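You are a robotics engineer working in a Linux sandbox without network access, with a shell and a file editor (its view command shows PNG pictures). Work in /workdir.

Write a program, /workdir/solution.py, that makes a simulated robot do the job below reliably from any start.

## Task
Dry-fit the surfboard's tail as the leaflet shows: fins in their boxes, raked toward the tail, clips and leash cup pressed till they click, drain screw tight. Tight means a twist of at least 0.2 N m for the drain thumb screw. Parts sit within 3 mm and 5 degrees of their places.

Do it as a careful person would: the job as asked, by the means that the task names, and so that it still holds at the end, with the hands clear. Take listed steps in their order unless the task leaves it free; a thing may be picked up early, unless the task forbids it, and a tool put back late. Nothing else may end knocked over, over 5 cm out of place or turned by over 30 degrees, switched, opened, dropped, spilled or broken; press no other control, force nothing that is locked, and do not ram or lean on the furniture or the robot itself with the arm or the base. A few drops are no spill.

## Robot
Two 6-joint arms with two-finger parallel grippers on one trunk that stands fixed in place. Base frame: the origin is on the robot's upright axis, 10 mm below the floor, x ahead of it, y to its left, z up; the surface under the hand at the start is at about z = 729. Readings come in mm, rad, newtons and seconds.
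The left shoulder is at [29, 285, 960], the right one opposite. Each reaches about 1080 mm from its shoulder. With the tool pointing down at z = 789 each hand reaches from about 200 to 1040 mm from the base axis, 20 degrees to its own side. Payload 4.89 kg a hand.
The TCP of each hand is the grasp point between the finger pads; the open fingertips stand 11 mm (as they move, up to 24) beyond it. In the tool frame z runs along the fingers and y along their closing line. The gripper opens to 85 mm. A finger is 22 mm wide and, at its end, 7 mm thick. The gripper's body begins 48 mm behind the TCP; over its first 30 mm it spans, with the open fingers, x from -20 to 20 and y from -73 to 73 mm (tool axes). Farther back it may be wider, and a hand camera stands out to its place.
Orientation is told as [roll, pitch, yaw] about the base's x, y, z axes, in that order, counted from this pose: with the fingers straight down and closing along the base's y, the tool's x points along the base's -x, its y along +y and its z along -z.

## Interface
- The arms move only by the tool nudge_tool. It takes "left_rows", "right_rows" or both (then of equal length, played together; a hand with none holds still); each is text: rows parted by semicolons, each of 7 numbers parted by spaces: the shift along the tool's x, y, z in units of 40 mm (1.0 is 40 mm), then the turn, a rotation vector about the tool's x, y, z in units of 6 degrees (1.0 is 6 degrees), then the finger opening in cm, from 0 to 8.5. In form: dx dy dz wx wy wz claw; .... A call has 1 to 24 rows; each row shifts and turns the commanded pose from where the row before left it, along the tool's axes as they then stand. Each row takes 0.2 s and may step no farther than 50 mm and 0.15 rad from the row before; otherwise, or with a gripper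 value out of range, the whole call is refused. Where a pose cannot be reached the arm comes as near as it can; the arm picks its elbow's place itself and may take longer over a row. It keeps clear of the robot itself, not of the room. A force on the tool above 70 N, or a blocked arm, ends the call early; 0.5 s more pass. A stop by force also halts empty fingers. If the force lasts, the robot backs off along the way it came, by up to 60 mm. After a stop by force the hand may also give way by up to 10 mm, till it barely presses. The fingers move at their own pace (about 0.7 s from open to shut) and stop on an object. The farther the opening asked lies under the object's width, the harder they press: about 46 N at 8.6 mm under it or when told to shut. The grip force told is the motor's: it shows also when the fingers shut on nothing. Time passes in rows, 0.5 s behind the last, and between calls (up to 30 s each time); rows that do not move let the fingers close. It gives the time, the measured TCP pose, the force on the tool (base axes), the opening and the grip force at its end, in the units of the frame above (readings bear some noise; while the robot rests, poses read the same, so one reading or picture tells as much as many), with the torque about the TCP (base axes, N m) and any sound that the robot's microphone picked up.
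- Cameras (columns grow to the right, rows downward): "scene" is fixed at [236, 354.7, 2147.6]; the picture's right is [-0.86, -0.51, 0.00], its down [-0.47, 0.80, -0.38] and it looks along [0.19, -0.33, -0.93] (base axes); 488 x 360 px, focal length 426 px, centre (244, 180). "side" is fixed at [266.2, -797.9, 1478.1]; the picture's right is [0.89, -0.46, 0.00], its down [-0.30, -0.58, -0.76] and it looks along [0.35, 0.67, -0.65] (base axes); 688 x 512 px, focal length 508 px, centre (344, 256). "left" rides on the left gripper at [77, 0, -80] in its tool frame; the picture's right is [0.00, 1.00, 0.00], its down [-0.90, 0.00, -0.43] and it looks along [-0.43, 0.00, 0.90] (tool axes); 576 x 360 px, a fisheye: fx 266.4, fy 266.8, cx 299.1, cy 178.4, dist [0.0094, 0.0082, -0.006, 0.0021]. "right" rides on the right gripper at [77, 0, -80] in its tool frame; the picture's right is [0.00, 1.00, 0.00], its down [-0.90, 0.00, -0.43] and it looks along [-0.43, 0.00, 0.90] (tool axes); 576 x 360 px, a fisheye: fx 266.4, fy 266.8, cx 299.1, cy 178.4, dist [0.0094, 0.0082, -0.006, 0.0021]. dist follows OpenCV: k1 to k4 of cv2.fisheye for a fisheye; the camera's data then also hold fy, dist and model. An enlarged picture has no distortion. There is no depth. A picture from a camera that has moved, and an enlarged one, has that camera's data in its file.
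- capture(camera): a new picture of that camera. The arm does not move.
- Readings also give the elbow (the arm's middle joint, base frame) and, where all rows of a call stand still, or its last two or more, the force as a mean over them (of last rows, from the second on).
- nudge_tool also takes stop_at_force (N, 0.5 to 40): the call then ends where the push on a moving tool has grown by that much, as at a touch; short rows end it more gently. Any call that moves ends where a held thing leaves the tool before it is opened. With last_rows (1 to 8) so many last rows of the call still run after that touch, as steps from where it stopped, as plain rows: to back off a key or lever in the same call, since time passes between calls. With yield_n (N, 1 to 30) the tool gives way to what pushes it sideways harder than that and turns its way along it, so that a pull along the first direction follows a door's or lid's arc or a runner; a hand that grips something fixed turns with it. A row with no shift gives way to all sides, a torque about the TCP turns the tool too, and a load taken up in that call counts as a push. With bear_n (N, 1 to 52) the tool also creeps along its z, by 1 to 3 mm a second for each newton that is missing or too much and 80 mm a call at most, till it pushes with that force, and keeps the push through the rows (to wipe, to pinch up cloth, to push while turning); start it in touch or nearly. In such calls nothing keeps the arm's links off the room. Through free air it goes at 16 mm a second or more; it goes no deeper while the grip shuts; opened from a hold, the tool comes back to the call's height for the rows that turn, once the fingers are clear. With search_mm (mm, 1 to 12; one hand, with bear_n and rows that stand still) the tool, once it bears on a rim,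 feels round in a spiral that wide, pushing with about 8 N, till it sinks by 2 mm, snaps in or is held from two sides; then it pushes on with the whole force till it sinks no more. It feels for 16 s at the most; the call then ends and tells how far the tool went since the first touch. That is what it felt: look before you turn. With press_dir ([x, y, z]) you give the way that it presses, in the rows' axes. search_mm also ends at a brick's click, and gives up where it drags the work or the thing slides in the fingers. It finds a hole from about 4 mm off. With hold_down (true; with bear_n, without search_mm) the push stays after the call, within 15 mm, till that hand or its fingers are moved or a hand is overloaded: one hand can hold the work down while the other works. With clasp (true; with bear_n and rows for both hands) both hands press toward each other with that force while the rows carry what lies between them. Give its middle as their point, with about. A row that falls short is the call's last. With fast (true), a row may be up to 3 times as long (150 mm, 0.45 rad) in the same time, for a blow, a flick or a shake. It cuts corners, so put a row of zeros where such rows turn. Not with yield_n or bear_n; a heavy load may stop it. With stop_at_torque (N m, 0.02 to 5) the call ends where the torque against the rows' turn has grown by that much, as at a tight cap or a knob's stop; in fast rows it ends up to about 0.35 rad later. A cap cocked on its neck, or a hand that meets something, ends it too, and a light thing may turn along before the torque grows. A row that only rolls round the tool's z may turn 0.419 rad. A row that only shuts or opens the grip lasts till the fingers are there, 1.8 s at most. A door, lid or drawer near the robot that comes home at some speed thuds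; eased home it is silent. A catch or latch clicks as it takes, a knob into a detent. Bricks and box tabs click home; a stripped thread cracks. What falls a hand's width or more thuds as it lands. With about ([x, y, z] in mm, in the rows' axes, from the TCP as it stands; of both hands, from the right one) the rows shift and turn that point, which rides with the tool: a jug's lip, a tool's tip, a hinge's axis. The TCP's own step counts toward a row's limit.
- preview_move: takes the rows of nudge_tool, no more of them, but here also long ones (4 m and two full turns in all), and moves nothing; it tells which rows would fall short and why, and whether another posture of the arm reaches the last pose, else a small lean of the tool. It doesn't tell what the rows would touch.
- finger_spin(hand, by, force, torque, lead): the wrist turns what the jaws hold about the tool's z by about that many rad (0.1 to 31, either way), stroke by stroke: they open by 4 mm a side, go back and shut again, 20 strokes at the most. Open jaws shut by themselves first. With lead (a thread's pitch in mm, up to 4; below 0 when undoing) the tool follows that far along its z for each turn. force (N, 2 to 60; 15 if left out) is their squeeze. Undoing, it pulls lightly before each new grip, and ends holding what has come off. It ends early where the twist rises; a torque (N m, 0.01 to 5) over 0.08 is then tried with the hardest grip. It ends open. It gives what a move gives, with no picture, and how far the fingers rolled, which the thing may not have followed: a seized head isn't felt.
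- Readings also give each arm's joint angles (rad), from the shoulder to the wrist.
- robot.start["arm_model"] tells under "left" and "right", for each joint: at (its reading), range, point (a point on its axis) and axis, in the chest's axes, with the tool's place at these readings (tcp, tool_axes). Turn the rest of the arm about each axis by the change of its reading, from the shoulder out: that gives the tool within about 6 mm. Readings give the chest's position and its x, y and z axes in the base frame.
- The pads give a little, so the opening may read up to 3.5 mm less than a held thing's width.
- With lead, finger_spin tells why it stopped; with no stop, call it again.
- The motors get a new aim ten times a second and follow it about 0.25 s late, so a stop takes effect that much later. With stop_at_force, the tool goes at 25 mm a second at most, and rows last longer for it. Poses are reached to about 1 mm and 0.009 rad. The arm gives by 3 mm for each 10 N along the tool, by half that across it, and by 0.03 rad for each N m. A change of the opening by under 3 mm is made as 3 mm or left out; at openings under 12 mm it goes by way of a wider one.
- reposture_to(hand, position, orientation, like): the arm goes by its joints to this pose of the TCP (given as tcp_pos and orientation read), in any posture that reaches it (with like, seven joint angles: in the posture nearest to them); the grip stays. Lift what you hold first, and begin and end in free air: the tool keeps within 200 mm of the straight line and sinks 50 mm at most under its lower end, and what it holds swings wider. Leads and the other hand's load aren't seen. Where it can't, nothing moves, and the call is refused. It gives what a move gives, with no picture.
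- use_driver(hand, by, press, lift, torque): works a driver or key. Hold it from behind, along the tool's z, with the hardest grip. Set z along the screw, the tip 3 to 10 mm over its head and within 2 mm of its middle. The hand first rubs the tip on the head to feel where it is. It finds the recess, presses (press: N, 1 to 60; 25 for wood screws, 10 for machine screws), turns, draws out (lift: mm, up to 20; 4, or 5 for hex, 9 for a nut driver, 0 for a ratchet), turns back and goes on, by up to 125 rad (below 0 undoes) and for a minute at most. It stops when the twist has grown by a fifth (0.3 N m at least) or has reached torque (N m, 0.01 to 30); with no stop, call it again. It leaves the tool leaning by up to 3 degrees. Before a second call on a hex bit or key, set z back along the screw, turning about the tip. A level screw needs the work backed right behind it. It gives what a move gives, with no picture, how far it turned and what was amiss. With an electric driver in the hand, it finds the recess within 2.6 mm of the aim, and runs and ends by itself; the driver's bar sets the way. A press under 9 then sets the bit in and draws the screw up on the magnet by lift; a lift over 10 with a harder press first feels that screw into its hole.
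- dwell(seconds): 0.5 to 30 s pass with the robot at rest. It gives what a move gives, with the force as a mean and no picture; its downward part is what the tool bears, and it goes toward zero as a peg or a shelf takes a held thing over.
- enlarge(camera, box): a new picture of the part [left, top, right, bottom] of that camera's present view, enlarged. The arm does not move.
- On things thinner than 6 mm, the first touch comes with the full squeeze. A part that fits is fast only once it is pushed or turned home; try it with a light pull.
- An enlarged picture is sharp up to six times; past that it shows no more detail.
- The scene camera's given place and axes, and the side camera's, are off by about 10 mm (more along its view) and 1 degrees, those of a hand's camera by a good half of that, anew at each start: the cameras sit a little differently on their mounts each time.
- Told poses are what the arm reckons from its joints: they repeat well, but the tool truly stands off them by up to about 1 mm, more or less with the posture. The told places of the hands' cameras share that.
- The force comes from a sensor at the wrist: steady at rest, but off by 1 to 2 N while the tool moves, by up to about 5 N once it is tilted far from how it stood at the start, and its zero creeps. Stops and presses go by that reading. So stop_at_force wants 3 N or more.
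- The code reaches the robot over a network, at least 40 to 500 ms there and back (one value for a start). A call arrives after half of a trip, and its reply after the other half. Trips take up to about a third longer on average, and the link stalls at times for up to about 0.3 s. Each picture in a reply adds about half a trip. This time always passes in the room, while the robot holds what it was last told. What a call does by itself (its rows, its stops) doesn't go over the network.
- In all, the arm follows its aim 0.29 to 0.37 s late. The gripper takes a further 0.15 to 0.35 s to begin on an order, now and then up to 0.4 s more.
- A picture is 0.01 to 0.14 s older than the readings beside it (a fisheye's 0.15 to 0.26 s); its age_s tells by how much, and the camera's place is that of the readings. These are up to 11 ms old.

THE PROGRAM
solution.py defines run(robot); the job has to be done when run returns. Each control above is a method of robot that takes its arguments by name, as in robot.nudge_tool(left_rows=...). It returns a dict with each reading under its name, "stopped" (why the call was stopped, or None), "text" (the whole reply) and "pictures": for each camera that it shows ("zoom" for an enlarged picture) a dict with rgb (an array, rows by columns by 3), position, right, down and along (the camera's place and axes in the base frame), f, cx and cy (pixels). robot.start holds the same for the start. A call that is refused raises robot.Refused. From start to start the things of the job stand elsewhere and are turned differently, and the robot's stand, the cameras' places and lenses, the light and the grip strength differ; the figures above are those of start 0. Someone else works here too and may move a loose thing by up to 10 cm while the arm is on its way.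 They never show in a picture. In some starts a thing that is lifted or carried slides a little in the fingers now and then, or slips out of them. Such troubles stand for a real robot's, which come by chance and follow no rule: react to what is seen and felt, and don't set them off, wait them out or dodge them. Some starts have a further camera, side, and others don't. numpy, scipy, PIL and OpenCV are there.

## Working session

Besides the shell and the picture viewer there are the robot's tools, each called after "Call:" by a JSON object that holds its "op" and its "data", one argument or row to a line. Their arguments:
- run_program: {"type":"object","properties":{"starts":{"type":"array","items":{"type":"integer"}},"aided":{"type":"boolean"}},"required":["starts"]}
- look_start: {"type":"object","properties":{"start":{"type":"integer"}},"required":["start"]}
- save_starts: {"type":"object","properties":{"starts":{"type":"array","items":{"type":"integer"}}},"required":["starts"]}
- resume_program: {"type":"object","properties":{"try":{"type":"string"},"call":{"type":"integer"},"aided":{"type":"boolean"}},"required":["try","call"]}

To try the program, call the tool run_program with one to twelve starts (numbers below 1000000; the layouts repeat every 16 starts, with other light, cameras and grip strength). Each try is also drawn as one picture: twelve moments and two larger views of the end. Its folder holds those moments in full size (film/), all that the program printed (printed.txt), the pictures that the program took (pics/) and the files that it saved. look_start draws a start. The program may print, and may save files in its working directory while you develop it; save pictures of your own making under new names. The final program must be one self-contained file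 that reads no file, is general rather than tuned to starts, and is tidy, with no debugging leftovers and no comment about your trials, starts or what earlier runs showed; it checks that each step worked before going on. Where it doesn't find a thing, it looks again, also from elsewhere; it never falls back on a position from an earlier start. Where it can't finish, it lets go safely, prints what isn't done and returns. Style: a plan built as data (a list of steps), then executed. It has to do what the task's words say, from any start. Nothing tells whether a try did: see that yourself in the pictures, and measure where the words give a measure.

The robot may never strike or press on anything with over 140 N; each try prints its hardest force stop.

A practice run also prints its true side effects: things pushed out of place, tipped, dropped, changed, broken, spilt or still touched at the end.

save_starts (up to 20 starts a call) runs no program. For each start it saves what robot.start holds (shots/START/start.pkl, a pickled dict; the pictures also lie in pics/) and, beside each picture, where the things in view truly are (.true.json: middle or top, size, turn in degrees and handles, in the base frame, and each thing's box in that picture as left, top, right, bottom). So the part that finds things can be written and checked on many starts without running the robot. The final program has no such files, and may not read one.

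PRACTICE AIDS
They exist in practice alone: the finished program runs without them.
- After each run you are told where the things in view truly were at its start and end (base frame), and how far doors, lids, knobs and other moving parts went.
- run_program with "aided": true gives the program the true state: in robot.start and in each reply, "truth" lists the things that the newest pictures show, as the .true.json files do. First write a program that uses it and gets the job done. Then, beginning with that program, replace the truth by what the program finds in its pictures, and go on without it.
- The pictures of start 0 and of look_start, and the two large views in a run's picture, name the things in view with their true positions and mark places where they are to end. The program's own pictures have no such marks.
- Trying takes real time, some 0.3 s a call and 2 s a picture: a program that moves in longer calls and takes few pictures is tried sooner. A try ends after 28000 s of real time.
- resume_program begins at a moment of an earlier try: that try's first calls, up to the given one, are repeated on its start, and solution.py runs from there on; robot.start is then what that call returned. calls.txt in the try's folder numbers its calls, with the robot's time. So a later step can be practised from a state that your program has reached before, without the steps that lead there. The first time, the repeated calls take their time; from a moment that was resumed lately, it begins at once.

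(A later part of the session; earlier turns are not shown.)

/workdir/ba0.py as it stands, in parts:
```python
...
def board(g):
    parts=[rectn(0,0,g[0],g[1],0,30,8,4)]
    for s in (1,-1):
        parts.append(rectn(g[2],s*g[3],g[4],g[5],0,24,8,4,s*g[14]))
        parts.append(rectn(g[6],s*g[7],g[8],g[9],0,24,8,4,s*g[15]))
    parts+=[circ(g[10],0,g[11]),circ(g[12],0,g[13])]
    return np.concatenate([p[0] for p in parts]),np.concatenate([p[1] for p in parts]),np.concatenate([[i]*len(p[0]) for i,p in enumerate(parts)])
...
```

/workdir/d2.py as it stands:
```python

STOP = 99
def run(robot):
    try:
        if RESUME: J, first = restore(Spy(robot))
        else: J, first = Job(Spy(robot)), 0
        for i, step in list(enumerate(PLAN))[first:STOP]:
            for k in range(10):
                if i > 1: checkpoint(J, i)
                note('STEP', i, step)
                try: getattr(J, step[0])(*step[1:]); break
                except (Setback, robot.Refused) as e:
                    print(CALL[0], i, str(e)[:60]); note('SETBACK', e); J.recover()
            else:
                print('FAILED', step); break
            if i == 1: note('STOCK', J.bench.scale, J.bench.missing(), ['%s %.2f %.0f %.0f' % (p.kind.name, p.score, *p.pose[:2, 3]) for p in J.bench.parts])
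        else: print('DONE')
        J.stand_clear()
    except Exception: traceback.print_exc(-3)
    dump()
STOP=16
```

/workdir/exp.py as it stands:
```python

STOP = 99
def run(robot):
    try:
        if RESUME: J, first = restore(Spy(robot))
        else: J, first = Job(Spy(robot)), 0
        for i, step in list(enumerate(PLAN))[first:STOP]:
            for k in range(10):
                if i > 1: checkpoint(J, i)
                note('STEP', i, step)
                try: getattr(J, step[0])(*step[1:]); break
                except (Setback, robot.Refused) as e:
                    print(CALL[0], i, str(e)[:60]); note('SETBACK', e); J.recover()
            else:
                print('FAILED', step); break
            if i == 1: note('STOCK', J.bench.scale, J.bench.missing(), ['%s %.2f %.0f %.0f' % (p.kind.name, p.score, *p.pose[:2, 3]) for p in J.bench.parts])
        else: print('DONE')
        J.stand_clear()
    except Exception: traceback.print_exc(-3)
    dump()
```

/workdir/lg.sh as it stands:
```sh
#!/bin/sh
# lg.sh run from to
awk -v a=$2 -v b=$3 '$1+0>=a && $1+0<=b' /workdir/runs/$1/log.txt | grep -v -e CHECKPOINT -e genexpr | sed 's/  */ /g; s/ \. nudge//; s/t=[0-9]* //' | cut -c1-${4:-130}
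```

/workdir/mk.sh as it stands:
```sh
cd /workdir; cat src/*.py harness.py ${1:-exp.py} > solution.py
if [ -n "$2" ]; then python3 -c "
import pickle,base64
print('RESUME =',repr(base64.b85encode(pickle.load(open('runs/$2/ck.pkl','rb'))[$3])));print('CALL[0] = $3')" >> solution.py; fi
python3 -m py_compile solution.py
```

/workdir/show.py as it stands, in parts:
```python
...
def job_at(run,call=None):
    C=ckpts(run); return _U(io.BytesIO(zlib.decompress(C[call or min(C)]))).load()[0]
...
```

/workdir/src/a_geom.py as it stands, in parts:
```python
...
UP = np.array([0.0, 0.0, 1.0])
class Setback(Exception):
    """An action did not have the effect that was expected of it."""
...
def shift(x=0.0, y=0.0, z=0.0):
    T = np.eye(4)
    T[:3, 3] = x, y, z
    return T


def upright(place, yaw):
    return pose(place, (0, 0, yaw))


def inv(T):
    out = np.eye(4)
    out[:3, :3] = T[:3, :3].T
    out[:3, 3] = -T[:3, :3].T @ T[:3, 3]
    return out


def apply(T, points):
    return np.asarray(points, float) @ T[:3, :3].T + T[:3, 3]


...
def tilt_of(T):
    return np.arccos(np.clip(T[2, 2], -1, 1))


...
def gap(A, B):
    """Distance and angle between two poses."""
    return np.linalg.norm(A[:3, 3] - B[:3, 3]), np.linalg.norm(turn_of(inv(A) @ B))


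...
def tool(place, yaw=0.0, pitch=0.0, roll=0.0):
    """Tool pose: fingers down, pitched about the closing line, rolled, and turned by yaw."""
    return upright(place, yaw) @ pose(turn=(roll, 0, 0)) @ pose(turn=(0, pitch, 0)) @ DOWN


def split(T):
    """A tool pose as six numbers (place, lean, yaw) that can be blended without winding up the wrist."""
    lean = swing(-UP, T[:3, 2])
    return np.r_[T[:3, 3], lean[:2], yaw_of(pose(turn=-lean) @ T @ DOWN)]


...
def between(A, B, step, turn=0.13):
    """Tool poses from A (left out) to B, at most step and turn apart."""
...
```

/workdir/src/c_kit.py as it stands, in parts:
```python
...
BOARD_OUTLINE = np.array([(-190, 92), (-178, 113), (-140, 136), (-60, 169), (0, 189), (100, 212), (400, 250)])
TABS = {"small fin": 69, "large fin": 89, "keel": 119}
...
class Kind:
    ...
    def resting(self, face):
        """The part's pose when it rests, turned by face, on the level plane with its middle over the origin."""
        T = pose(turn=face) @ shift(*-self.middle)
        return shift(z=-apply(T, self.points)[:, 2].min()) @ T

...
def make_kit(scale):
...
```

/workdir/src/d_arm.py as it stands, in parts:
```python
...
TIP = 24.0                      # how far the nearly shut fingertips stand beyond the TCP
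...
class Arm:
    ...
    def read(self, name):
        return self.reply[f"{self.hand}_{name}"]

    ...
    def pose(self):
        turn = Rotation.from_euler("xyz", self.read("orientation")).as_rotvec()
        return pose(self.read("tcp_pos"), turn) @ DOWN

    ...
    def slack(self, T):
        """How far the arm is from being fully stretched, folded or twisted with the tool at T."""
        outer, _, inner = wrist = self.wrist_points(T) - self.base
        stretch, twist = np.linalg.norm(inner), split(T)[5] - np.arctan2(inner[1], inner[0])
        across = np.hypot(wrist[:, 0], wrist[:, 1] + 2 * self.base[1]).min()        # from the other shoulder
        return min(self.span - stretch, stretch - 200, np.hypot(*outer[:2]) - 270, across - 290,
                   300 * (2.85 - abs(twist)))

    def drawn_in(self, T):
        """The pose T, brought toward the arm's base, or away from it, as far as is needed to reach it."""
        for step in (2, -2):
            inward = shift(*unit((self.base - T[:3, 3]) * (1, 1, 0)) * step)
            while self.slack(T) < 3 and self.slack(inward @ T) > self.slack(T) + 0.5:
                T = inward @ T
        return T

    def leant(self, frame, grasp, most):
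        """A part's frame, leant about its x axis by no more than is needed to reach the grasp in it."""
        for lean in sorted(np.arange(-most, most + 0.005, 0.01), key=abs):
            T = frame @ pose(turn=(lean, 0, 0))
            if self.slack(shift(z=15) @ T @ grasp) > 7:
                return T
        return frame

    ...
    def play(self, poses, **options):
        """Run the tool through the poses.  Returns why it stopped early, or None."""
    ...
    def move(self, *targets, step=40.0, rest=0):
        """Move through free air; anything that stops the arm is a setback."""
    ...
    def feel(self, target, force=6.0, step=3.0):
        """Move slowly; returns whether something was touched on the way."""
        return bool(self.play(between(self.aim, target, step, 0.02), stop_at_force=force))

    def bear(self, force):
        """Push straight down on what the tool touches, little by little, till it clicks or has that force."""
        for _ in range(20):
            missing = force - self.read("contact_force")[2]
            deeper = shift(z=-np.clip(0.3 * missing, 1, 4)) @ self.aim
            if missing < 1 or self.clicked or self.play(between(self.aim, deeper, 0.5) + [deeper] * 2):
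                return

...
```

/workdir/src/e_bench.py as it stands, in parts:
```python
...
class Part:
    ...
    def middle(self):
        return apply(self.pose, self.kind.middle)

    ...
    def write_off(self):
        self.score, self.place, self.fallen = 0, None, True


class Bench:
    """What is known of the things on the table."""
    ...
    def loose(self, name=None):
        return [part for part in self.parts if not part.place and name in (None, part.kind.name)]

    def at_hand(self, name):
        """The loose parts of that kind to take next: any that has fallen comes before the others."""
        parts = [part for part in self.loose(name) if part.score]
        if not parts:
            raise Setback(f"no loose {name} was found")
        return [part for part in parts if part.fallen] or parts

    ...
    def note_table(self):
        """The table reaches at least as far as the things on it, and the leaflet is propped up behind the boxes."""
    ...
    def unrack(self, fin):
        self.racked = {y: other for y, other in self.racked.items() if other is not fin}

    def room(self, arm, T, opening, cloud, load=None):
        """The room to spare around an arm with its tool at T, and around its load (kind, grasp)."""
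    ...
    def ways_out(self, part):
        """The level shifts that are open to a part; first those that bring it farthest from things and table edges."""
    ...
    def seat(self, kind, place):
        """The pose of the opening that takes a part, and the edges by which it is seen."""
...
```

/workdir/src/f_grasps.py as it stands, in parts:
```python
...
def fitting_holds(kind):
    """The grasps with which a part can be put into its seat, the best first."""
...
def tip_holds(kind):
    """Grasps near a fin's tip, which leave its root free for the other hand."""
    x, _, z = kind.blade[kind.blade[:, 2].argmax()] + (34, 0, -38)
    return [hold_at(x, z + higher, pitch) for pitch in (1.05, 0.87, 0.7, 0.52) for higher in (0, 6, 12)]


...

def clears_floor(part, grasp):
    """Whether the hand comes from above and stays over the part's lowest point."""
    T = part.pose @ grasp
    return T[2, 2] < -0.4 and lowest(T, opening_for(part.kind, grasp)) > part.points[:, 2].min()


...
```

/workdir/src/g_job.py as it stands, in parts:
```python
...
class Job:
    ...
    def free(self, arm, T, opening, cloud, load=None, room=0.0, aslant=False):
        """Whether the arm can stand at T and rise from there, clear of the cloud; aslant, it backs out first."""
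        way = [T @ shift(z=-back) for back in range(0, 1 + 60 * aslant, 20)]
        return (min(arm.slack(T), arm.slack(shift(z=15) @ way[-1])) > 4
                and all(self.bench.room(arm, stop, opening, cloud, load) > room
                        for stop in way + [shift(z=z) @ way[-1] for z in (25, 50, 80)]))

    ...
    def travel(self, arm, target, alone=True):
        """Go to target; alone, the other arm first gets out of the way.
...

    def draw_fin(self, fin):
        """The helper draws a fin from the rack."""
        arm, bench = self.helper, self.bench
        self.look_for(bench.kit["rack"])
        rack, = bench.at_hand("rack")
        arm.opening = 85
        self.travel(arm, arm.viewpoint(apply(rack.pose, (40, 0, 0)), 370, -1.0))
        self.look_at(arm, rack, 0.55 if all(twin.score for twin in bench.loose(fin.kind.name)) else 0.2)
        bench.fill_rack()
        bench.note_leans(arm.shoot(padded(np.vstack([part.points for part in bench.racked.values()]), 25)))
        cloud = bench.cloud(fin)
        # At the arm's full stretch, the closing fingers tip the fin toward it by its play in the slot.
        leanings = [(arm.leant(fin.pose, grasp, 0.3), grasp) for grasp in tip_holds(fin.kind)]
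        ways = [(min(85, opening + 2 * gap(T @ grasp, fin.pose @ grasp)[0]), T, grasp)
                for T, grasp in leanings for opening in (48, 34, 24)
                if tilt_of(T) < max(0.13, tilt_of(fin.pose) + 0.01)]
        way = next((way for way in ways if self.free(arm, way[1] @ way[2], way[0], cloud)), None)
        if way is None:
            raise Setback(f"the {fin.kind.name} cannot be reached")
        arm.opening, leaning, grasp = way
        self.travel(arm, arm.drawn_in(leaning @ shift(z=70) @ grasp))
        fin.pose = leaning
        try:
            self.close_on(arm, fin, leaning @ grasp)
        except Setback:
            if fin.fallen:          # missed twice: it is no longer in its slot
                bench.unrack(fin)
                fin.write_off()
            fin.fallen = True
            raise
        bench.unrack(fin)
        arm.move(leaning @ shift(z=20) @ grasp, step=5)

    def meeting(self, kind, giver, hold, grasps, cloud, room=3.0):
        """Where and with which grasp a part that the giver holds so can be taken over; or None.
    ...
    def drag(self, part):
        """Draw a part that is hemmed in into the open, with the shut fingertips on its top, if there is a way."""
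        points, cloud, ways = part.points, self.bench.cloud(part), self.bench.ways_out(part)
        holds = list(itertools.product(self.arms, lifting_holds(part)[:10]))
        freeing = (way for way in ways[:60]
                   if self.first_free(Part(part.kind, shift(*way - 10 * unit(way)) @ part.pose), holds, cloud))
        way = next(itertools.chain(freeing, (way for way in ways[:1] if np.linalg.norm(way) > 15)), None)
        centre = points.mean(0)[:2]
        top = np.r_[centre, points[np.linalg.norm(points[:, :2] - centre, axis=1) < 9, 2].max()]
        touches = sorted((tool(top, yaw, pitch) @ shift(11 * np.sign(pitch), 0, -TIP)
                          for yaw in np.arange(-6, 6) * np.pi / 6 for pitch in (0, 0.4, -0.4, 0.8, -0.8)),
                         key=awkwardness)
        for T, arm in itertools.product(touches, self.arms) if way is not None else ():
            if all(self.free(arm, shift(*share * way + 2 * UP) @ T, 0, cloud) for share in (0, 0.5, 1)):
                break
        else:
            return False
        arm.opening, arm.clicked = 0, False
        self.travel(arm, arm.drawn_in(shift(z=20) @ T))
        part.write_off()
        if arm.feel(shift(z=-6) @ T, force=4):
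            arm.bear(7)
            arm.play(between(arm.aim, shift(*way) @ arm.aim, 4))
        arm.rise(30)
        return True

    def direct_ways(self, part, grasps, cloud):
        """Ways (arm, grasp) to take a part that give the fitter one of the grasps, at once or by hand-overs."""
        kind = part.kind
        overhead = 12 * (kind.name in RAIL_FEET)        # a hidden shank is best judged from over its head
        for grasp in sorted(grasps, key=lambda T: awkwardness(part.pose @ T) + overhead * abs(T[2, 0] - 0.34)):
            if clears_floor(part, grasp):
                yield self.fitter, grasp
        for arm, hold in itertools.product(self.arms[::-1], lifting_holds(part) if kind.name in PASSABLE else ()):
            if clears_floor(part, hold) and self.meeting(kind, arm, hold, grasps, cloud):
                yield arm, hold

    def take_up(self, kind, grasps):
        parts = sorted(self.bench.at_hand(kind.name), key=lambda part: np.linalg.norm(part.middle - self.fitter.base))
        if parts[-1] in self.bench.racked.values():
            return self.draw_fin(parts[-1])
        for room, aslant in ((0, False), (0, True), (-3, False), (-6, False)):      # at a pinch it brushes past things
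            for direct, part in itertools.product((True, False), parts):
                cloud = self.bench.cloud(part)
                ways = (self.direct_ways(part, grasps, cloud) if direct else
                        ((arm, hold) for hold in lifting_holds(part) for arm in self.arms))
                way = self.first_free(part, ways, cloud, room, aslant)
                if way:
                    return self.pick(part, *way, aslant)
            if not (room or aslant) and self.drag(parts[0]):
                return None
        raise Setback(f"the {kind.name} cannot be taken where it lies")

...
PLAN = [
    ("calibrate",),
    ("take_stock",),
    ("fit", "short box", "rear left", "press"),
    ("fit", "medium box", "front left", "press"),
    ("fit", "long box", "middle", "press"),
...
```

```bash
cd /workdir && sed -n 23,40p show.py | cut -c1-200; cat > t_y.py <<'E'
exec(open('/workdir/show.py').read().split("if __name__")[0])
import time
note=lambda *a:None; six=lambda T:''
def load(run,upto):
    J=job_at(run); B=J.bench; J.misses=[]; J.loosened=None
    kit=make_kit(B.scale); B.kit=kit; B.back=Bench(B.board,1).back
    for p in B.parts+list(B.racked.values()): p.kind=kit[p.kind.name]
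    B.note_table()
    for _,name,place,_ in PLAN[2:upto]:
        parts=sorted(B.at_hand(name),key=lambda p:np.linalg.norm(p.middle-J.fitter.base))
        p=parts[-1] if name in TABS else parts[0]; B.unrack(p)
        p.pose,p.place=B.seat(p.kind,place)[0]@shift(z=-p.kind.depth),place
    return J,B
if __name__=='__main__' and 't_y' in sys.argv[0]:
    J,B=load('045_start8',5)
    p,=B.loose('medium box'); p.pose=upright((733,30,B.table),np.radians(4)); p.fallen=True
    print(B.table,B.board[:3,3],B.scale,(apply(inv(B.board),p.points)/B.scale).max(0),BOARD_OUTLINE[:4])
    ways=B.ways_out(p); print(len(ways),np.round(ways[:5]))
    cloud=B.cloud(p); pts=p.points; c=pts.mean(0)[:2]; top=np.r_[c,pts[:,2].max()]
    for pitch in (0,.4,-.4,.8,-.8):
        print(pitch,[ '%.0f/%.0f'%tuple(min(B.room(a,shift(z=2+z)@tool(top,yaw,pitch)@shift(11*np.sign(pitch),0,-TIP),0,cloud) for z in zs) for zs in ((0,),(0,25,50,80))) for a in J.arms[1:] for yaw in np.arange(-6,6)*np.pi/6])
E
python3 t_y.py
```

```text
import zlib,io
class _U(pickle.Unpickler):
    def find_class(self,m,n):
        return globals()[n] if n in ('Job','Arm','Shot','Bench','Part','Kind','Solid') else super().find_class(m,n)
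def ckpts(run): return pickle.load(open(f'/workdir/runs/{run}/ck.pkl','rb'))
def job_at(run,call=None):
    C=ckpts(run); return _U(io.BytesIO(zlib.decompress(C[call or min(C)]))).load()[0]
if __name__=='__main__' and sys.argv[0].endswith('show.py'):
    ims=[]
    for a in sys.argv[1:]:
        if '_' in a: run=a
        else: ims.append(picture(run,int(a)))
    grid(ims,4,'/workdir/v/m.png')
710.2774741029912 [687.97 227.1  787.61] 0.9666831130616224 [-180.88   16.58  -55.46] [[-190   92]
 [-178  113]
 [-140  136]
 [ -60  169]]
192 [[-23. -55.   0.]
 [ -8. -59.   0.]
 [  8. -59.   0.]
 [-43. -56.   0.]
 [-27. -65.   0.]]
0 ['-7/-7', '-7/-7', '-7/-7', '-7/-7', '-7/-7', '-7/-7', '-7/-7', '-7/-7', '-7/-7', '-7/-7', '-7/-7', '-7/-7']
0.4 ['-10/-10', '-10/-10', '-9/-9', '-3/-4', '-9/-9', '-10/-10', '-10/-10', '-9/-9', '-9/-9', '-9/-9', '-9/-9', '-9/-9']
-0.4 ['-10/-10', '-9/-9', '-9/-9', '-9/-9', '-9/-9', '-9/-9', '-10/-10', '-10/-10', '-9/-9', '-3/-4', '-9/-9', '-10/-10']
0.8 ['-10/-10', '-9/-9', '1/-2', '2/-2', '1/-2', '-10/-10', '-10/-10', '-9/-9', '-10/-10', '-7/-7', '-10/-10', '-9/-9']
-0.8 ['-10/-10', '-12/-12', '-17/-25', '-16/-22', '-26/-26', '-18/-24', '-16/-16', '-9/-9', '1/-2', '2/-2', '1/-2', '-10/-10']
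```

```bash
cd /workdir && cat > t_x.py <<'E'
exec(open('/workdir/t_y.py').read())
J,B=load('043_start18',11); arm=J.helper
fins=sorted(B.racked.values(),key=lambda p:p.middle[0])
for f in fins[2:]: f.pose=f.pose@pose(turn=(0.165*np.sign(-f.pose[0,1]),0,0))
print([f.middle.round() for f in fins])
for fin in fins[:1:-1]:
    cloud=B.cloud(fin)
    for grasp in tip_holds(fin.kind):
        T=arm.leant(fin.pose,grasp,.3); g=gap(T@grasp,fin.pose@grasp)[0]
        print('%.2f gap %.0f slack %.0f %.0f'%(tilt_of(T),g,arm.slack(T@grasp),arm.slack(shift(z=15)@T@grasp)),['%.0f/%.0f'%tuple(min(B.room(arm,shift(z=z)@T@grasp,min(85,o+2*g),cloud) for z in zs) for zs in ((0,),(25,50,80))) for o in (48,34,24)])
E
python3 t_x.py
```

```text
[array([ 799., -282.,  793.]), array([ 849., -283.,  793.]), array([ 909., -284.,  802.]), array([ 959., -285.,  802.])]
0.06 gap 10 slack 10 9 ['-8/-7', '-9/-6', '-10/-1']
0.06 gap 11 slack 10 9 ['-9/-4', '-6/-1', '-8/-1']
0.06 gap 12 slack 9 8 ['-8/1', '-6/0', '-5/4']
0.08 gap 9 slack 10 8 ['-7/-3', '-10/-3', '-10/2']
0.08 gap 9 slack 9 7 ['-8/-2', '-6/1', '-7/2']
0.07 gap 11 slack 11 9 ['-8/4', '-4/2', '-3/6']
0.08 gap 9 slack 10 8 ['-8/-3', '-9/-1', '-10/2']
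0.07 gap 11 slack 12 10 ['-9/-0', '-4/1', '-6/2']
0.07 gap 11 slack 11 9 ['-9/5', '-5/4', '-1/6']
0.07 gap 10 slack 12 9 ['-8/-3', '-7/0', '-9/0']
0.07 gap 11 slack 10 8 ['-8/2', '-4/1', '-4/4']
0.06 gap 13 slack 13 10 ['-7/8', '-7/5', '-2/5']
0.16 gap 0 slack 32 31 ['-10/-4', '-3/1', '-2/6']
0.16 gap 0 slack 31 29 ['-10/-1', '-3/1', '1/6']
0.16 gap 0 slack 29 28 ['-10/2', '-3/2', '2/7']
0.16 gap 0 slack 33 32 ['-9/-2', '-3/1', '-4/6']
0.16 gap 0 slack 32 30 ['-10/1', '-3/2', '-0/6']
0.16 gap 0 slack 30 28 ['-10/5', '-3/5', '2/8']
0.16 gap 0 slack 31 29 ['-10/-0', '-4/1', '-5/6']
0.16 gap 0 slack 30 28 ['-10/4', '-3/4', '-0/7']
0.16 gap 0 slack 28 26 ['-10/9', '-3/8', '2/10']
0.16 gap 0 slack 28 25 ['-10/3', '-4/2', '-5/7']
0.16 gap 0 slack 26 23 ['-10/8', '-3/7', '1/9']
0.16 gap 0 slack 24 21 ['-8/14', '-3/13', '2/14']
```

```bash
cd /workdir && cat ed.py | head -20; python3 - <<'E'
p='/workdir/src/g_job.py'; s=open(p).read()
def rep(a,b):
    global s
    assert s.count(a)==1,a
    s=s.replace(a,b)
rep('''    def draw_fin(self, fin):
        """The helper draws a fin from the rack."""
        arm, bench = self.helper, self.bench
''','''    def draw_fin(self, fins):
        """The helper draws from the rack the first of the fins for which its fingers have room."""
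        arm, bench, kind = self.helper, self.bench, fins[0].kind
''')
rep('bench.loose(fin.kind.name)) else 0.2)','bench.loose(kind.name)) else 0.2)')
a=s.index('        cloud = bench.cloud(fin)\n        # At the arm'); b=s.index('        self.travel(arm, arm.drawn_in(leaning @ shift(z=70)')
s=s[:a]+'''        # At the arm's full stretch, the closing fingers tip a fin toward it by its play in the slot.
        for room, fin, grasp, opening in itertools.product((0, -3, -6), fins, tip_holds(kind), (48, 34, 24)):
            leaning = arm.leant(fin.pose, grasp, 0.3)
            arm.opening = min(85, opening + 2 * gap(leaning @ grasp, fin.pose @ grasp)[0])
            if (tilt_of(leaning) < max(0.13, tilt_of(fin.pose) + 0.01)
                    and self.free(arm, leaning @ grasp, arm.opening, bench.cloud(fin), room=room)):
                break
        else:
            raise Setback(f"the {kind.name} cannot be reached")
'''+s[b:]
rep('''        if parts[-1] in self.bench.racked.values():
            return self.draw_fin(parts[-1])
''','''        racked = [part for part in parts[::-1] if part in self.bench.racked.values()]
        if parts[-1] in racked:
            return self.draw_fin(racked)
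''')
a=s.index('        centre = points.mean(0)[:2]\n'); b=s.index('    def direct_ways')
s=s[:a]+'''        if way is None:
            return False
        for T, arm in itertools.product(dragging_touches(part, way), self.arms):
            if all(self.free(arm, shift(*share * way + 3 * UP) @ T, 0, cloud, aslant=True) for share in (0, 0.5, 1)):
                break
        else:
            return False
        arm.opening, arm.clicked = 0, False
        self.travel(arm, arm.drawn_in(shift(z=3) @ T @ shift(z=-60)))
        part.write_off()
        if arm.feel(shift(z=3) @ T, force=4) or arm.feel(shift(z=-6) @ T, force=4):
            arm.bear(7)
            arm.play(between(arm.aim, shift(*way) @ arm.aim, 4))
        arm.move(*(arm.drawn_in(shift(z=6) @ arm.aim @ shift(z=-back)) for back in (0, 60)), step=10)
        return True

'''+s[b:]
rep("        points, cloud, ways = part.points, self.bench.cloud(part), self.bench.ways_out(part)\n","        cloud, ways = self.bench.cloud(part), self.bench.ways_out(part)\n")
open(p,'w').write(s)
p='/workdir/src/f_grasps.py'; s=open(p).read()
rep('''def clears_floor(''','''def dragging_touches(part, way):
    """Tool poses with the shut fingertips on a part's top: on its middle, then nearer to the side that is to lead."""
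    points = part.points
    centre, lead = points.mean(0), points[(points @ way).argmax()]
    for share in (0, 0.35, 0.7):
        spot = (centre + share * (lead - centre))[:2]
        apart = np.linalg.norm(points[:, :2] - spot, axis=1)
        top = np.r_[spot, points[apart < max(9, apart.min() + 1), 2].max()]
        yield from sorted((tool(top, yaw, pitch) @ shift(11 * np.sign(pitch), 0, -TIP)
                           for yaw in np.arange(-6, 6) * np.pi / 6 for pitch in (0, 0.4, -0.4, 0.8, -0.8, 1.1, -1.1)),
                          key=awkwardness)


def clears_floor(''')
open(p,'w').write(s)
E
sed -n 151,205p src/d_arm.py
```

```text
import glob
def sub(old,new,count=1):
    hits=[f for f in sorted(glob.glob('/workdir/src/*.py')) if old in open(f).read()]
    assert len(hits)==1,(len(hits),old)
    s=open(hits[0]).read(); assert count==0 or s.count(old)==count,(s.count(old),old)
    open(hits[0],'w').write(s.replace(old,new))
def span(a,b,new):
    hits=[f for f in sorted(glob.glob('/workdir/src/*.py')) if a in open(f).read()]
    assert len(hits)==1,(len(hits),a)
    s=open(hits[0]).read(); assert s.count(a)==1,a
    i=s.index(a); j=s.index(b,i+1) if b else len(s)
    open(hits[0],'w').write(s[:i]+new+s[j:])
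    def move(self, *targets, step=40.0, rest=0):
        """Move through free air; anything that stops the arm is a setback."""
        poses = []
        for A, B in zip((self.aim,) + targets, targets):
            poses += between(A, B, step)
        if min(map(self.slack, poses)) < 0:
            raise Setback(f"the {self.hand} arm cannot reach that far")
        for _ in range(4):
            trouble = self.play(poses + poses[-1:] * rest)
            if trouble and (self.part or "left the tool" not in trouble):
                raise Setback(f"the {self.hand} arm was held up: {trouble}")
            if gap(self.aim, poses[-1])[0] < 0.1:
                return
            if self.pushed:
                raise Setback(f"the {self.hand} arm has met something")
            poses, rest = between(self.aim, poses[-1], 10), 1

    def rise(self, height, step=10.0):
        self.move(self.drawn_in(shift(z=height) @ self.aim), step=step)

    def feel(self, target, force=6.0, step=3.0):
        """Move slowly; returns whether something was touched on the way."""
        return bool(self.play(between(self.aim, target, step, 0.02), stop_at_force=force))

    def bear(self, force):
        """Push straight down on what the tool touches, little by little, till it clicks or has that force."""
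        for _ in range(20):
            missing = force - self.read("contact_force")[2]
            deeper = shift(z=-np.clip(0.3 * missing, 1, 4)) @ self.aim
            if missing < 1 or self.clicked or self.play(between(self.aim, deeper, 0.5) + [deeper] * 2):
                return

    def grope(self):
        """Feel around for the hole on whose rim the held part stands."""
        self.play([self.aim] * 3, bear_n=10, search_mm=3, press_dir=(-self.aim[2, :3]).tolist())

    def settle(self, target, points, tolerance):
        """Stand at target so that points on the tool are within tolerance of their places, seen from above.

        The joints ignore very small changes, so each new try starts with a step away.
        """
        self.move(target, step=20)
        aim = target
        for attempt in range(10):
            miss = (apply(self.pose, points) - apply(target, points)) * (1, 1, 0)
            if np.linalg.norm(miss, axis=1).max() < tolerance * (1 + attempt / 8):
                break
            aim = shift(*-miss.mean(0) / (attempt + 2)) @ aim
            self.move(shift(-2.5, 2.5, 3) @ aim @ pose(turn=(0.012, 0.012, 0.02)), aim)

    def grip(self, opening):
        self.opening = float(np.clip(opening, 0, 85))
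        self.play([self.aim] * 2)

    def cloud(self, T, opening):
```

```bash
cd /workdir; diff -r bak/src_0400 src | grep -c '^[<>]'; grep -n "def drag\|def dragging_touches\|def draw_fin" src/*.py; nproc; cat > t_x.py <<'E'
exec(open('/workdir/t_y.py').read())
from multiprocessing import Pool
class Done(Exception): pass
class Dry(Job):
    def pick(self,part,arm,grasp,opening,aslant): raise Done('pick'+'A'*aslant)
    def travel(self,arm,T,alone=True): raise Done('drag%.1f'%np.arccos(-T[2,2]))
def one(a):
    name,under,seed=a; rng=np.random.default_rng(seed)
    J,B=load(('045_start8','043_start18','043_start22','043_start26')[seed%4],{'medium box':5,'long box':4,'short box':6,'collar':7,'clip':15,'screw':9,'small fin':13}[name]); J.__class__=Dry
    p=B.loose(name)[0]; B.unrack(p); k=p.kind; p.fallen=True
    f=rng.integers(len(k.faces)) if k.blade is None else 1
    yaw=np.pi/2+rng.normal()*0.25 if 'box' in name else rng.uniform(0,6.3)
    p.pose=shift(z=B.table-B.board[2,3])@B.board@upright((-220,rng.uniform(-70,70),0),yaw)@k.resting(k.faces[f])
    x=apply(inv(B.board),p.points)[:,0].max()
    p.pose=shift(*B.board[:3,0]*(-190*B.scale+under-x))@p.pose
    t0=time.time()
    try: J.take_up(k,fitting_holds(k)); r='?'
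    except Done as e: r=str(e)
    except Setback: r='NONE'
    return '%d:%s(%.0fs)'%(f,r,time.time()-t0)
if __name__=='__main__':
  with Pool(4) as P:
    for name in sys.argv[1:]:
        for under in (-10,0,10,20,30): print(name,under,*P.map(one,[(name,under,s) for s in range(4)]),flush=True)
E
OMP_NUM_THREADS=1 OPENBLAS_NUM_THREADS=1 timeout 560 python3 t_x.py "medium box" collar clip screw
```

```text
64
src/f_grasps.py:100:def dragging_touches(part, way):
src/g_job.py:310:    def draw_fin(self, fins):
src/g_job.py:419:    def drag(self, part):
2
medium box -10 5:pick(13s) 2:pick(1s) 5:drag0.0(21s) 4:pick(4s)
medium box 0 5:pick(15s) 2:pick(1s) 5:drag0.4(21s) 4:pick(4s)
medium box 10 5:drag0.8(18s) 2:pick(1s) 5:drag0.8(22s) 4:pick(4s)
medium box 20 5:NONE(63s) 2:pick(1s) 5:drag1.1(22s) 4:pick(3s)
medium box 30 5:NONE(64s) 2:pick(1s) 5:NONE(79s) 4:pick(3s)
collar -10 3:pick(1s) 1:pick(2s) 3:pick(1s) 3:pick(1s)
collar 0 3:pick(2s) 1:drag0.8(13s) 3:pick(1s) 3:pick(1s)
collar 10 3:pickA(45s) 1:drag0.8(28s) 3:drag1.1(49s) 3:drag1.1(52s)
collar 20 3:pickA(53s) 1:NONE(61s) 3:pickA(60s) 3:pickA(64s)
collar 30 3:NONE(123s) 1:NONE(65s) 3:pickA(64s) 3:pickA(68s)
```

```bash
cd /workdir && pkill -f t_x.py; (cat exp.py; echo "STOP=3") > d2.py; sh mk.sh d2.py; wc -l solution.py
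```

```text
2253 solution.py
```

Call:
{"op": "run_program", "data": {
  "starts": [146,152]
}}

```text
start 146: the program ran to its end; ended at 691 s after 192 calls; force stops 0; side effects: none; picture: runs/064_start146/film.png
truly, at the start (base frame, mm): long fin box middle [860.0, -38.0, 739.0], turned -90.0 degrees; keel fin middle [1000.0, -284.0, 820.0], turned 89.0 degrees; short fin box middle [716.0, 65.0, 739.0], turned -99.0 degrees; small side fin middle [799.0, -281.0, 792.0], turned 89.0 degrees; short fin box middle [980.0, 18.0, 739.0], turned -93.0 degrees; small side fin middle [849.0, -282.0, 792.0], turned 89.0 degrees; medium fin box middle [913.0, -15.0, 739.0], turned -88.0 degrees; large side fin middle [899.0, -284.0, 801.0], turned 89.0 degrees; medium fin box middle [804.0, -45.0, 739.0], turned -80.0 degrees; large side fin middle [949.0, -285.0, 801.0], turned 89.0 degrees; drain collar middle [592.0, 108.0, 739.0], turned -93.0 degrees; lock clip middle [639.0, -346.0, 749.0], turned -97.0 degrees; lock clip middle [645.0, -299.0, 749.0], turned -97.0 degrees; lock clip middle [651.0, -251.0, 749.0], turned -97.0 degrees; lock clip middle [658.0, -203.0, 749.0], turned -97.0 degrees; lock clip middle [664.0, -156.0, 749.0], turned -97.0 degrees
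truly, at the end (base frame, mm): long fin box middle [860.0, -38.0, 739.0], turned -90.0 degrees; keel fin middle [1000.0, -284.0, 820.0], turned 89.0 degrees; short fin box middle [771.0, 108.0, 739.0], turned -100.0 degrees; small side fin middle [799.0, -281.0, 792.0], turned 89.0 degrees; short fin box middle [980.0, 18.0, 739.0], turned -93.0 degrees; small side fin middle [849.0, -282.0, 792.0], turned 89.0 degrees; medium fin box middle [913.0, -15.0, 739.0], turned -88.0 degrees; large side fin middle [899.0, -284.0, 801.0], turned 89.0 degrees; medium fin box middle [804.0, -45.0, 739.0], turned -80.0 degrees; large side fin middle [949.0, -285.0, 801.0], turned 89.0 degrees; drain collar middle [592.0, 108.0, 739.0], turned -93.0 degrees; lock clip middle [639.0, -346.0, 749.0], turned -97.0 degrees; lock clip middle [645.0, -299.0, 749.0], turned -97.0 degrees; lock clip middle [651.0, -251.0, 749.0], turned -97.0 degrees; lock clip middle [658.0, -203.0, 749.0], turned -97.0 degrees; lock clip middle [664.0, -156.0, 749.0], turned -97.0 degrees
64 2 the fingers did not close on the short box
191 2 the short box cannot be taken where it lies
191 2 the short box cannot be taken where it lies
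191 2 the short box cannot be taken where it lies
191 2 the short box cannot be taken where it lies
191 2 the short box cannot be taken where it lies
191 2 the short box cannot be taken where it lies
191 2 the short box cannot be taken where it lies
191 2 the short box cannot be taken where it lies
191 2 the short box cannot be taken where it lies
FAILED ('fit', 'short box', 'rear left', 'press')

start 152: the program ran to its end; ended at 180 s after 78 calls; force stops 0; side effects: none; picture: runs/064_start152/film.png
truly, at the start (base frame, mm): long fin box middle [723.0, -65.0, 722.0], turned -87.0 degrees; keel fin middle [783.0, -405.0, 803.0], turned 66.0 degrees; short fin box middle [543.0, -21.0, 722.0], turned -98.0 degrees; small side fin middle [599.0, -324.0, 775.0], turned 66.0 degrees; short fin box middle [857.0, -93.0, 722.0], turned -88.0 degrees; small side fin middle [645.0, -345.0, 775.0], turned 66.0 degrees; medium fin box middle [793.0, -111.0, 722.0], turned -84.0 degrees; large side fin middle [690.0, -366.0, 784.0], turned 66.0 degrees; medium fin box middle [661.0, -56.0, 722.0], turned -84.0 degrees; large side fin middle [736.0, -386.0, 784.0], turned 66.0 degrees; drain collar middle [446.0, 141.0, 722.0], turned -82.0 degrees; lock clip middle [501.0, -372.0, 731.0], turned -90.0 degrees; lock clip middle [501.0, -324.0, 731.0], turned -90.0 degrees; lock clip middle [501.0, -276.0, 731.0], turned -90.0 degrees; lock clip middle [501.0, -227.0, 731.0], turned -90.0 degrees; lock clip middle [500.0, -179.0, 731.0], turned -90.0 degrees
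truly, at the end (base frame, mm): long fin box middle [723.0, -65.0, 722.0], turned -87.0 degrees; keel fin middle [783.0, -405.0, 803.0], turned 66.0 degrees; short fin box middle [581.0, 216.0, 780.0], turned -92.0 degrees; small side fin middle [599.0, -324.0, 775.0], turned 66.0 degrees; short fin box middle [857.0, -93.0, 722.0], turned -88.0 degrees; small side fin middle [645.0, -345.0, 775.0], turned 66.0 degrees; medium fin box middle [793.0, -111.0, 722.0], turned -84.0 degrees; large side fin middle [690.0, -366.0, 784.0], turned 66.0 degrees; medium fin box middle [661.0, -56.0, 722.0], turned -84.0 degrees; large side fin middle [736.0, -386.0, 784.0], turned 66.0 degrees; drain collar middle [446.0, 141.0, 722.0], turned -82.0 degrees; lock clip middle [501.0, -372.0, 731.0], turned -90.0 degrees; lock clip middle [501.0, -324.0, 731.0], turned -90.0 degrees; lock clip middle [501.0, -276.0, 731.0], turned -90.0 degrees; lock clip middle [501.0, -227.0, 731.0], turned -90.0 degrees; lock clip middle [500.0, -179.0, 731.0], turned -90.0 degrees
DONE
```

```bash
cd /workdir && grep -v '   \. \|  fit' runs/064_start146/log.txt | cut -c1-170 | sed -n 1,60p; sh lg.sh 064_start146 56 68 150
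```

```text
0 STEP 0 ('calibrate',)
42 STEP 1 ('take_stock',)
42 > survey [712.69 -43.91 804.06]
55 STOCK 0.9622715204975336 [] ['short box 0.99 716 65', 'long box 0.99 859 -37', 'clip 0.98 664 -156', 'clip 0.98 651 -250', 'clip 0.98 638 -346', 'medium box 0.98 803 -
55 CHECKPOINT 2
55 STEP 2 ('fit', 'short box', 'rear left', 'press')
55 > pick short box [715.54 65.44 727.63 | 0 -0 1408] left [0.00 0.00 37.09 | 3142 -0 0] 36.86814561492601 False
59 LOOK 0.99 [-0.00 -0.26 -0.14 | 0 1 0]
64 SETBACK the fingers did not close on the short box
64 CHECKPOINT 2
64 STEP 2 ('fit', 'short box', 'rear left', 'press')
64 > survey [715.79  65.41 739.04]
106 > seek short box [771.61 108.90 727.25 | -2 -2 1397] rear left
117 SEEK short box 0.53 [873.56 -13.84 761.41 | 1855 1882 532] 0.49
124 SEEK short box 0.32 [775.50 87.23 767.57 | 1987 -682 -1976] 0.37
131 SEEK short box 0.45 [886.58 -15.36 744.35 | 1182 -1192 -1216] 0.27
144 SEEK short box 0.55 [871.74 -13.49 751.11 | 1633 1676 891] 0.65
150 SEEK short box 0.52 [788.87 296.33 820.91 | 1537 -1625 -774] 0.42
156 SEEK short box 0.47 [817.93 -52.69 763.26 | 968 946 1378] 0.37
165 SEEK short box 0.39 [965.76 18.99 726.74 | 127 -119 -1612] 0.32
171 SEEK short box 0.31 [771.28 66.66 767.72 | -2190 162 2053] 0.53
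178 SEEK short box 0.31 [681.10 -110.72 771.43 | -2088 60 2079] 0.49
187 SEEK short box 0.56 [775.33 331.52 796.83 | 739 797 1509] 0.76
191 SEEK short box 0.88 [889.46 307.12 806.75 | 2116 2309 40] 0.36
191 > drag short box [889.46 307.12 806.75 | 2116 2309 40]
191 SETBACK the short box cannot be taken where it lies
191 CHECKPOINT 2
191 STEP 2 ('fit', 'short box', 'rear left', 'press')
191 > drag short box [889.46 307.12 806.75 | 2116 2309 40]
191 SETBACK the short box cannot be taken where it lies
191 CHECKPOINT 2
191 STEP 2 ('fit', 'short box', 'rear left', 'press')
191 > drag short box [889.46 307.12 806.75 | 2116 2309 40]
191 SETBACK the short box cannot be taken where it lies
191 CHECKPOINT 2
191 STEP 2 ('fit', 'short box', 'rear left', 'press')
191 > drag short box [889.46 307.12 806.75 | 2116 2309 40]
191 SETBACK the short box cannot be taken where it lies
191 CHECKPOINT 2
191 STEP 2 ('fit', 'short box', 'rear left', 'press')
191 > drag short box [889.46 307.12 806.75 | 2116 2309 40]
191 SETBACK the short box cannot be taken where it lies
191 CHECKPOINT 2
191 STEP 2 ('fit', 'short box', 'rear left', 'press')
191 > drag short box [889.46 307.12 806.75 | 2116 2309 40]
191 SETBACK the short box cannot be taken where it lies
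191 CHECKPOINT 2
191 STEP 2 ('fit', 'short box', 'rear left', 'press')
191 > drag short box [889.46 307.12 806.75 | 2116 2309 40]
191 SETBACK the short box cannot be taken where it lies
191 CHECKPOINT 2
191 STEP 2 ('fit', 'short box', 'rear left', 'press')
191 > drag short box [889.46 307.12 806.75 | 2116 2309 40]
191 SETBACK the short box cannot be taken where it lies
191 CHECKPOINT 2
191 STEP 2 ('fit', 'short box', 'rear left', 'press')
191 > drag short box [889.46 307.12 806.75 | 2116 2309 40]
191 SETBACK the short box cannot be taken where it lies
56 r [ 400.1 -679.8 1120. ] F [ 0.6 0.9 -0.1] w 85.3 
57 l [714.2 65.8 823.2] F [-0.8 0. -0.3] w 36.8 
58 l [715.9 65.6 824.6] F [-0.1 -0.1 0. ] w 36.8 
59 LOOK 0.99 [-0.00 -0.26 -0.14 | 0 1 0]
60 l [715.7 65.3 784.9] F [-0.3 -0.2 0.3] w 36.8 
61 l stop=6 [715.9 65.3 764.5] F [-0.5 0.3 0.7] w 36.8 
62 l [715.9 65.3 764.6] F [-0.6 0.1 0.7] w 0.0 
63 l [715.9 65.3 764.6] F [-0.7 0.5 0.5] w 36.8 
64 l [715.8 65.5 784.7] F [-0.3 -0.6 -0.4] w 36.8 
64 SETBACK the fingers did not close on the short box
64 STEP 2 ('fit', 'short box', 'rear left', 'press')
64 > survey [715.79 65.41 739.04]
65 l [ 754.2 70.6 1001. ] F [-0.1 0.1 -0.3] w 85.3 
67 l [ 792.8 41.6 1001.9] F [-0.5 0.4 0.5] w 85.3 
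```

```bash
cd /workdir && grep -n "def spot(" -A34 src/c_kit.py; grep -n "def triangulate" -A34 src/c_kit.py; grep -n "def measure" -A12 src/c_kit.py; grep -n "def shows" -A22 src/b_vision.py; grep -n "def refine" -A42 src/b_vision.py; python3 show.py 064_start146 66 68 108 124
```

```text
177:    def spot(self, shot, centre, radius, count=1, face=(0, 0, 0)):
178-        """Poses and scores of such parts that rest, turned by face, on the level surface through centre."""
179-        rest, view = self.resting(face), self.filtered(shot)
180-        pattern = moved(rest, self.edges(apply(inv(rest), 400 * UP))) + np.r_[np.zeros(9), view.sign]
181-        height, size = pattern[:, 2].mean(), np.linalg.norm(pattern[:, :2], axis=1).max()
182-        step, lopsided = max(1.25, size / 50), len(self.solids) > 1 and np.any(face)
183-        yaws = np.arange(0, np.pi * (1 + lopsided), 3 * step / size)
184-        places = detect(view, pattern, centre + height * UP, radius, yaws, count, step)
185-        if np.any(face) and not lopsided or self.name == "rack":
186-            places += [place @ pose(turn=np.pi * UP) for place in places]
187-        found = []
188-        for place in places:
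189-            T, share = self.measure([view], place @ shift(z=-height) @ rest, place, LEVEL, (2.4 * step, 1.2 * step, 1))
190-            if self.colour_share(shot, T) > 0.4:
191-                found.append((T, share * shot.shows(apply(T, self.points[::7])).mean()))
192-        return found
193-
194-    def spot_fins(self, shot):
195-        """Poses and scores of such fins, however they lie, from the shapes of the patches of their colour."""
196-        view, x, found = self.filtered(shot), self.body.high[0], []
197-        ring = np.vstack([self.blade, [(-x, 0, self.depth), (-x, 0, 0), (x, 0, 0), (x, 0, self.depth)], self.blade[0]])
198-        outline = np.vstack([np.linspace(a, b, 1 + int(np.linalg.norm(b - a) / 15), endpoint=False)
199-                             for a, b in zip(ring, ring[1:])])
200-        for T in (T for patch in view.patches() for T in match(shot, outline, patch)):
201-            if self.colour_share(shot, T) > 0.6:
202-                T, share = self.measure([view], T, shift(*apply(T, self.middle)),
203-                                        (20, 20, 20, 0.3, 0.3, 0.3), (14, 8, 4, 2, 1))
204-                if self.broadside(apply(inv(T), shot.eye[:3, 3])):
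205-                    found.append((T, share * shot.shows(apply(T, outline)).mean()))
206-        return found
207-
208-    def triangulate(self, shots, guesses, others, plausible):
209-        """The pose and score of a part that may lie on or lean against anything.
210-
211-        The guesses are from the first shot; the others are poses, each with how deep it is sunk, that are also tried.
208:    def triangulate(self, shots, guesses, others, plausible):
209-        """The pose and score of a part that may lie on or lean against anything.
210-
211-        The guesses are from the first shot; the others are poses, each with how deep it is sunk, that are also tried.
212-        """
213-        views, best = [self.filtered(shot) for shot in shots], (None, 0.0)
214-        size = np.clip(self.high[0] / 5, 5, 12)
215-        for rises, leans, play in (((0,), (0,), 0.004), ((0,), (0,), 0.2),
216-                                   ((10, 22, 40), (0, 0.3, -0.3, 0.3j, -0.3j), 0.2),
217-                                   ((25, 45), 0.65 * np.exp(0.25j * np.pi * np.arange(8)), 0.2)):
218-            seeds = [(T, -1) for T in guesses] + others * (0 in rises)
219-            for (T, sunk), rise, lean in itertools.product(seeds, rises, leans):
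220-                middle = apply(T, self.middle)
221-                about = shift(*middle + rise * unit(shots[0].eye[:3, 3] - middle))
222-                T = about @ pose(turn=(lean.real, lean.imag, 0)) @ shift(*-middle) @ T
223-                for reaches in ((size, size, size / 2), (size / 3, 1.2, 0.8) if self.blade is None else (4, 2.5)):
224-                    T, share = self.measure(views, T, about, (10, 10, 10, play, play, 0.2), reaches, sunk)
225-                marked = len(self.marks) and any(unit(apply(inv(T), view.eye[:3, 3]))[2] > 0.25 for view in views)
226-                exposed = apply(T, self.points[self.points[:, 2] > sunk][::7])
227-                shown = sorted(view.shows(exposed).mean() for view in views)[-2]
228-                score = (share + 0.1 * (marked and sunk < 0)) * min(1, 2 * shown)
229-                if score > best[1] and plausible(T):
230-                    best = T, score
231-            if best[1] > 0.85:
232-                break
233-        return best
234-
235-
236-def make_kit(scale):
237-    def solid(*sizes):
238-        return Solid(*np.multiply(sizes, scale))
239-
240-    def marks(*edges):
241-        return np.vstack(edges) * np.r_[[scale] * 3, [1] * 7]
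242-
147:    def measure(self, shots, T, about, spread, reaches=(3.0, 1.5, 0.8), sunk=-1.0):
148-        """The part's pose improved from pictures, moving along and about the axes of the frame about."""
149-        views = []
150-        for shot in shots:
151-            edges = self.edges(apply(inv(T), shot.eye[:3, 3])) + np.r_[np.zeros(9), shot.sign]
152-            views.append((shot, moved(inv(about) @ T, edges[edges[:, 2] > sunk])))
153-        fitted, share = refine(views, about, spread, reaches)
154-        seen = fitted @ inv(about) @ T
155-        if self.name in UNKEYED:
156-            seen = seen @ pose(turn=-yaw_of(inv(T) @ seen) * UP)
157-        if self.name == "rack":     # the fins hide much of its outline, but not the ends of its slots
158-            share = refine([(shot, self.marks) for shot in shots], seen, spread, (2, 1))[1]
159-        return seen, share
75:    def shows(self, points):
76-        eye = self.eye[:3, 3]
77-        screen = self.screen[self.screen[:, 2] > points[:, 2].min(initial=np.inf) + 6]
78-        screen = screen[self.within(self.pixels(screen), -40)]
79-        beside = ((screen - eye) ** 2).sum(1) - (unit(points - eye) @ (screen - eye).T) ** 2
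80-        hidden = ((beside < 6.5 ** 2) & (screen[:, 2] > points[:, 2:] + 6)).any(1)
81-        return self.within(self.pixels(points), 5) & ~hidden & ~blocked(eye, points, self.blocks)
82-
83-    def sample(self, pixels):
84-        return cv2.remap(self.image, pixels.astype(np.float32), None, cv2.INTER_LINEAR,
85-                         borderMode=cv2.BORDER_REPLICATE)
86-
87-    def colours(self, points):
88-        return self.sample(self.pixels(points)[None])[0]
89-
90-    def tinted(self, hue):
91-        """The same view in grey, the brighter the more a thing leans toward that hue."""
92-        shot = copy.copy(self)
93-        weights = 80 * np.cos(np.radians(hue - np.array([0, 120, 240], np.float32)))
94-        shot.image = np.dstack([np.clip(100 + np.log(self.image + 20) @ weights, 0, None)] * 3)
95-        shot.sign = -1
96-        return shot
97-
145:def refine(views, guess, spread, reaches=(3.0, 1.5, 0.8)):
146-    """Move a pose till its edges lie on those of the pictures; each view is a shot with its edges.
147-
148-    spread tells how far off the guess may be, along and about its own axes.
149-    Returns the pose and the share of the visible edges that agree with it, in their worse half.
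150-    """
151-    views = [(shot, edges[shot.shows(apply(guess, edges[:, :3]))]) for shot, edges in views]
152-    views = [(shot, inv(shot.eye) @ guess, edges) for shot, edges in views if len(edges) >= 8]
153-    if not views:
154-        return guess, 0.0
155-    points, spread, x = np.vstack([edges[:, :3] for *_, edges in views]), np.array(spread, float), np.zeros(6)
156-    for reach in reaches:
157-        traces = [shot.trace(moved(seen @ pose(x[:3], x[3:]), edges), reach) for shot, seen, edges in views]
158-        found, at, across, zoom = map(np.concatenate, zip(*traces))
159-
160-        def misses(v):
161-            pixels = np.vstack([shot.lens(apply(seen @ pose(v[:3], v[3:]), edges[:, :3]))
162-                                for shot, seen, edges in views])
163-            return (((pixels - at) * across).sum(1) / zoom)[found]
164-
165-        slope = np.stack([misses(x + 1e-3 * d) - misses(x - 1e-3 * d) for d in np.diag(spread)], 1) / 2e-3
166-        miss = misses(x)
167-        for softness in (0.6, 0.4, 0.25, 0.2, 0.2):
168-            tolerance = np.maximum(softness * reach, 0.4 / zoom[found])
169-            weighted = slope.T * (800.0 / len(points) / (1 + (miss / tolerance) ** 2))
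170-            step = np.linalg.solve(weighted @ slope + np.eye(6), weighted @ miss + x / spread)
171-            x, miss = x - spread * step, miss - slope @ step
172-    agree = np.zeros(len(points))
173-    agree[found] = np.maximum(0, 1 - (misses(x) / np.maximum(max(0.7, 0.6 * reach), 1.8 / zoom[found])) ** 2)
174-    lengthwise = np.argsort(points[:, np.ptp(points, axis=0).argmax()])
175-    return guess @ pose(x[:3], x[3:]), min(half.mean() for half in np.array_split(agree[lengthwise], 2))
176-
177-
178-NUDGES = [shift(x, y) for x, y in itertools.product((0, 2, -2), repeat=2)]     # for a fit that may stick
179-
180-
181-def best_fit(fits):
182-    """The best of the (pose, score) pairs; a nearly perfect one ends the search."""
183-    best = None, -np.inf
184-    for fit in fits:
185-        best = max(best, fit, key=lambda fit: fit[1])
186-        if best[1] > 0.92:
187-            breakTraceback (most recent call last):
  File "/workdir/show.py", line 34, in <module>
    else: ims.append(picture(run,int(a)))
                     ~~~~~~~^^^^^^^^^^^^
  File "/workdir/show.py", line 15, in picture
    im=loadpic(Z[c])['rgb'].copy(); txt=f'{run} {c}'
               ~^^^
KeyError: 108
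```

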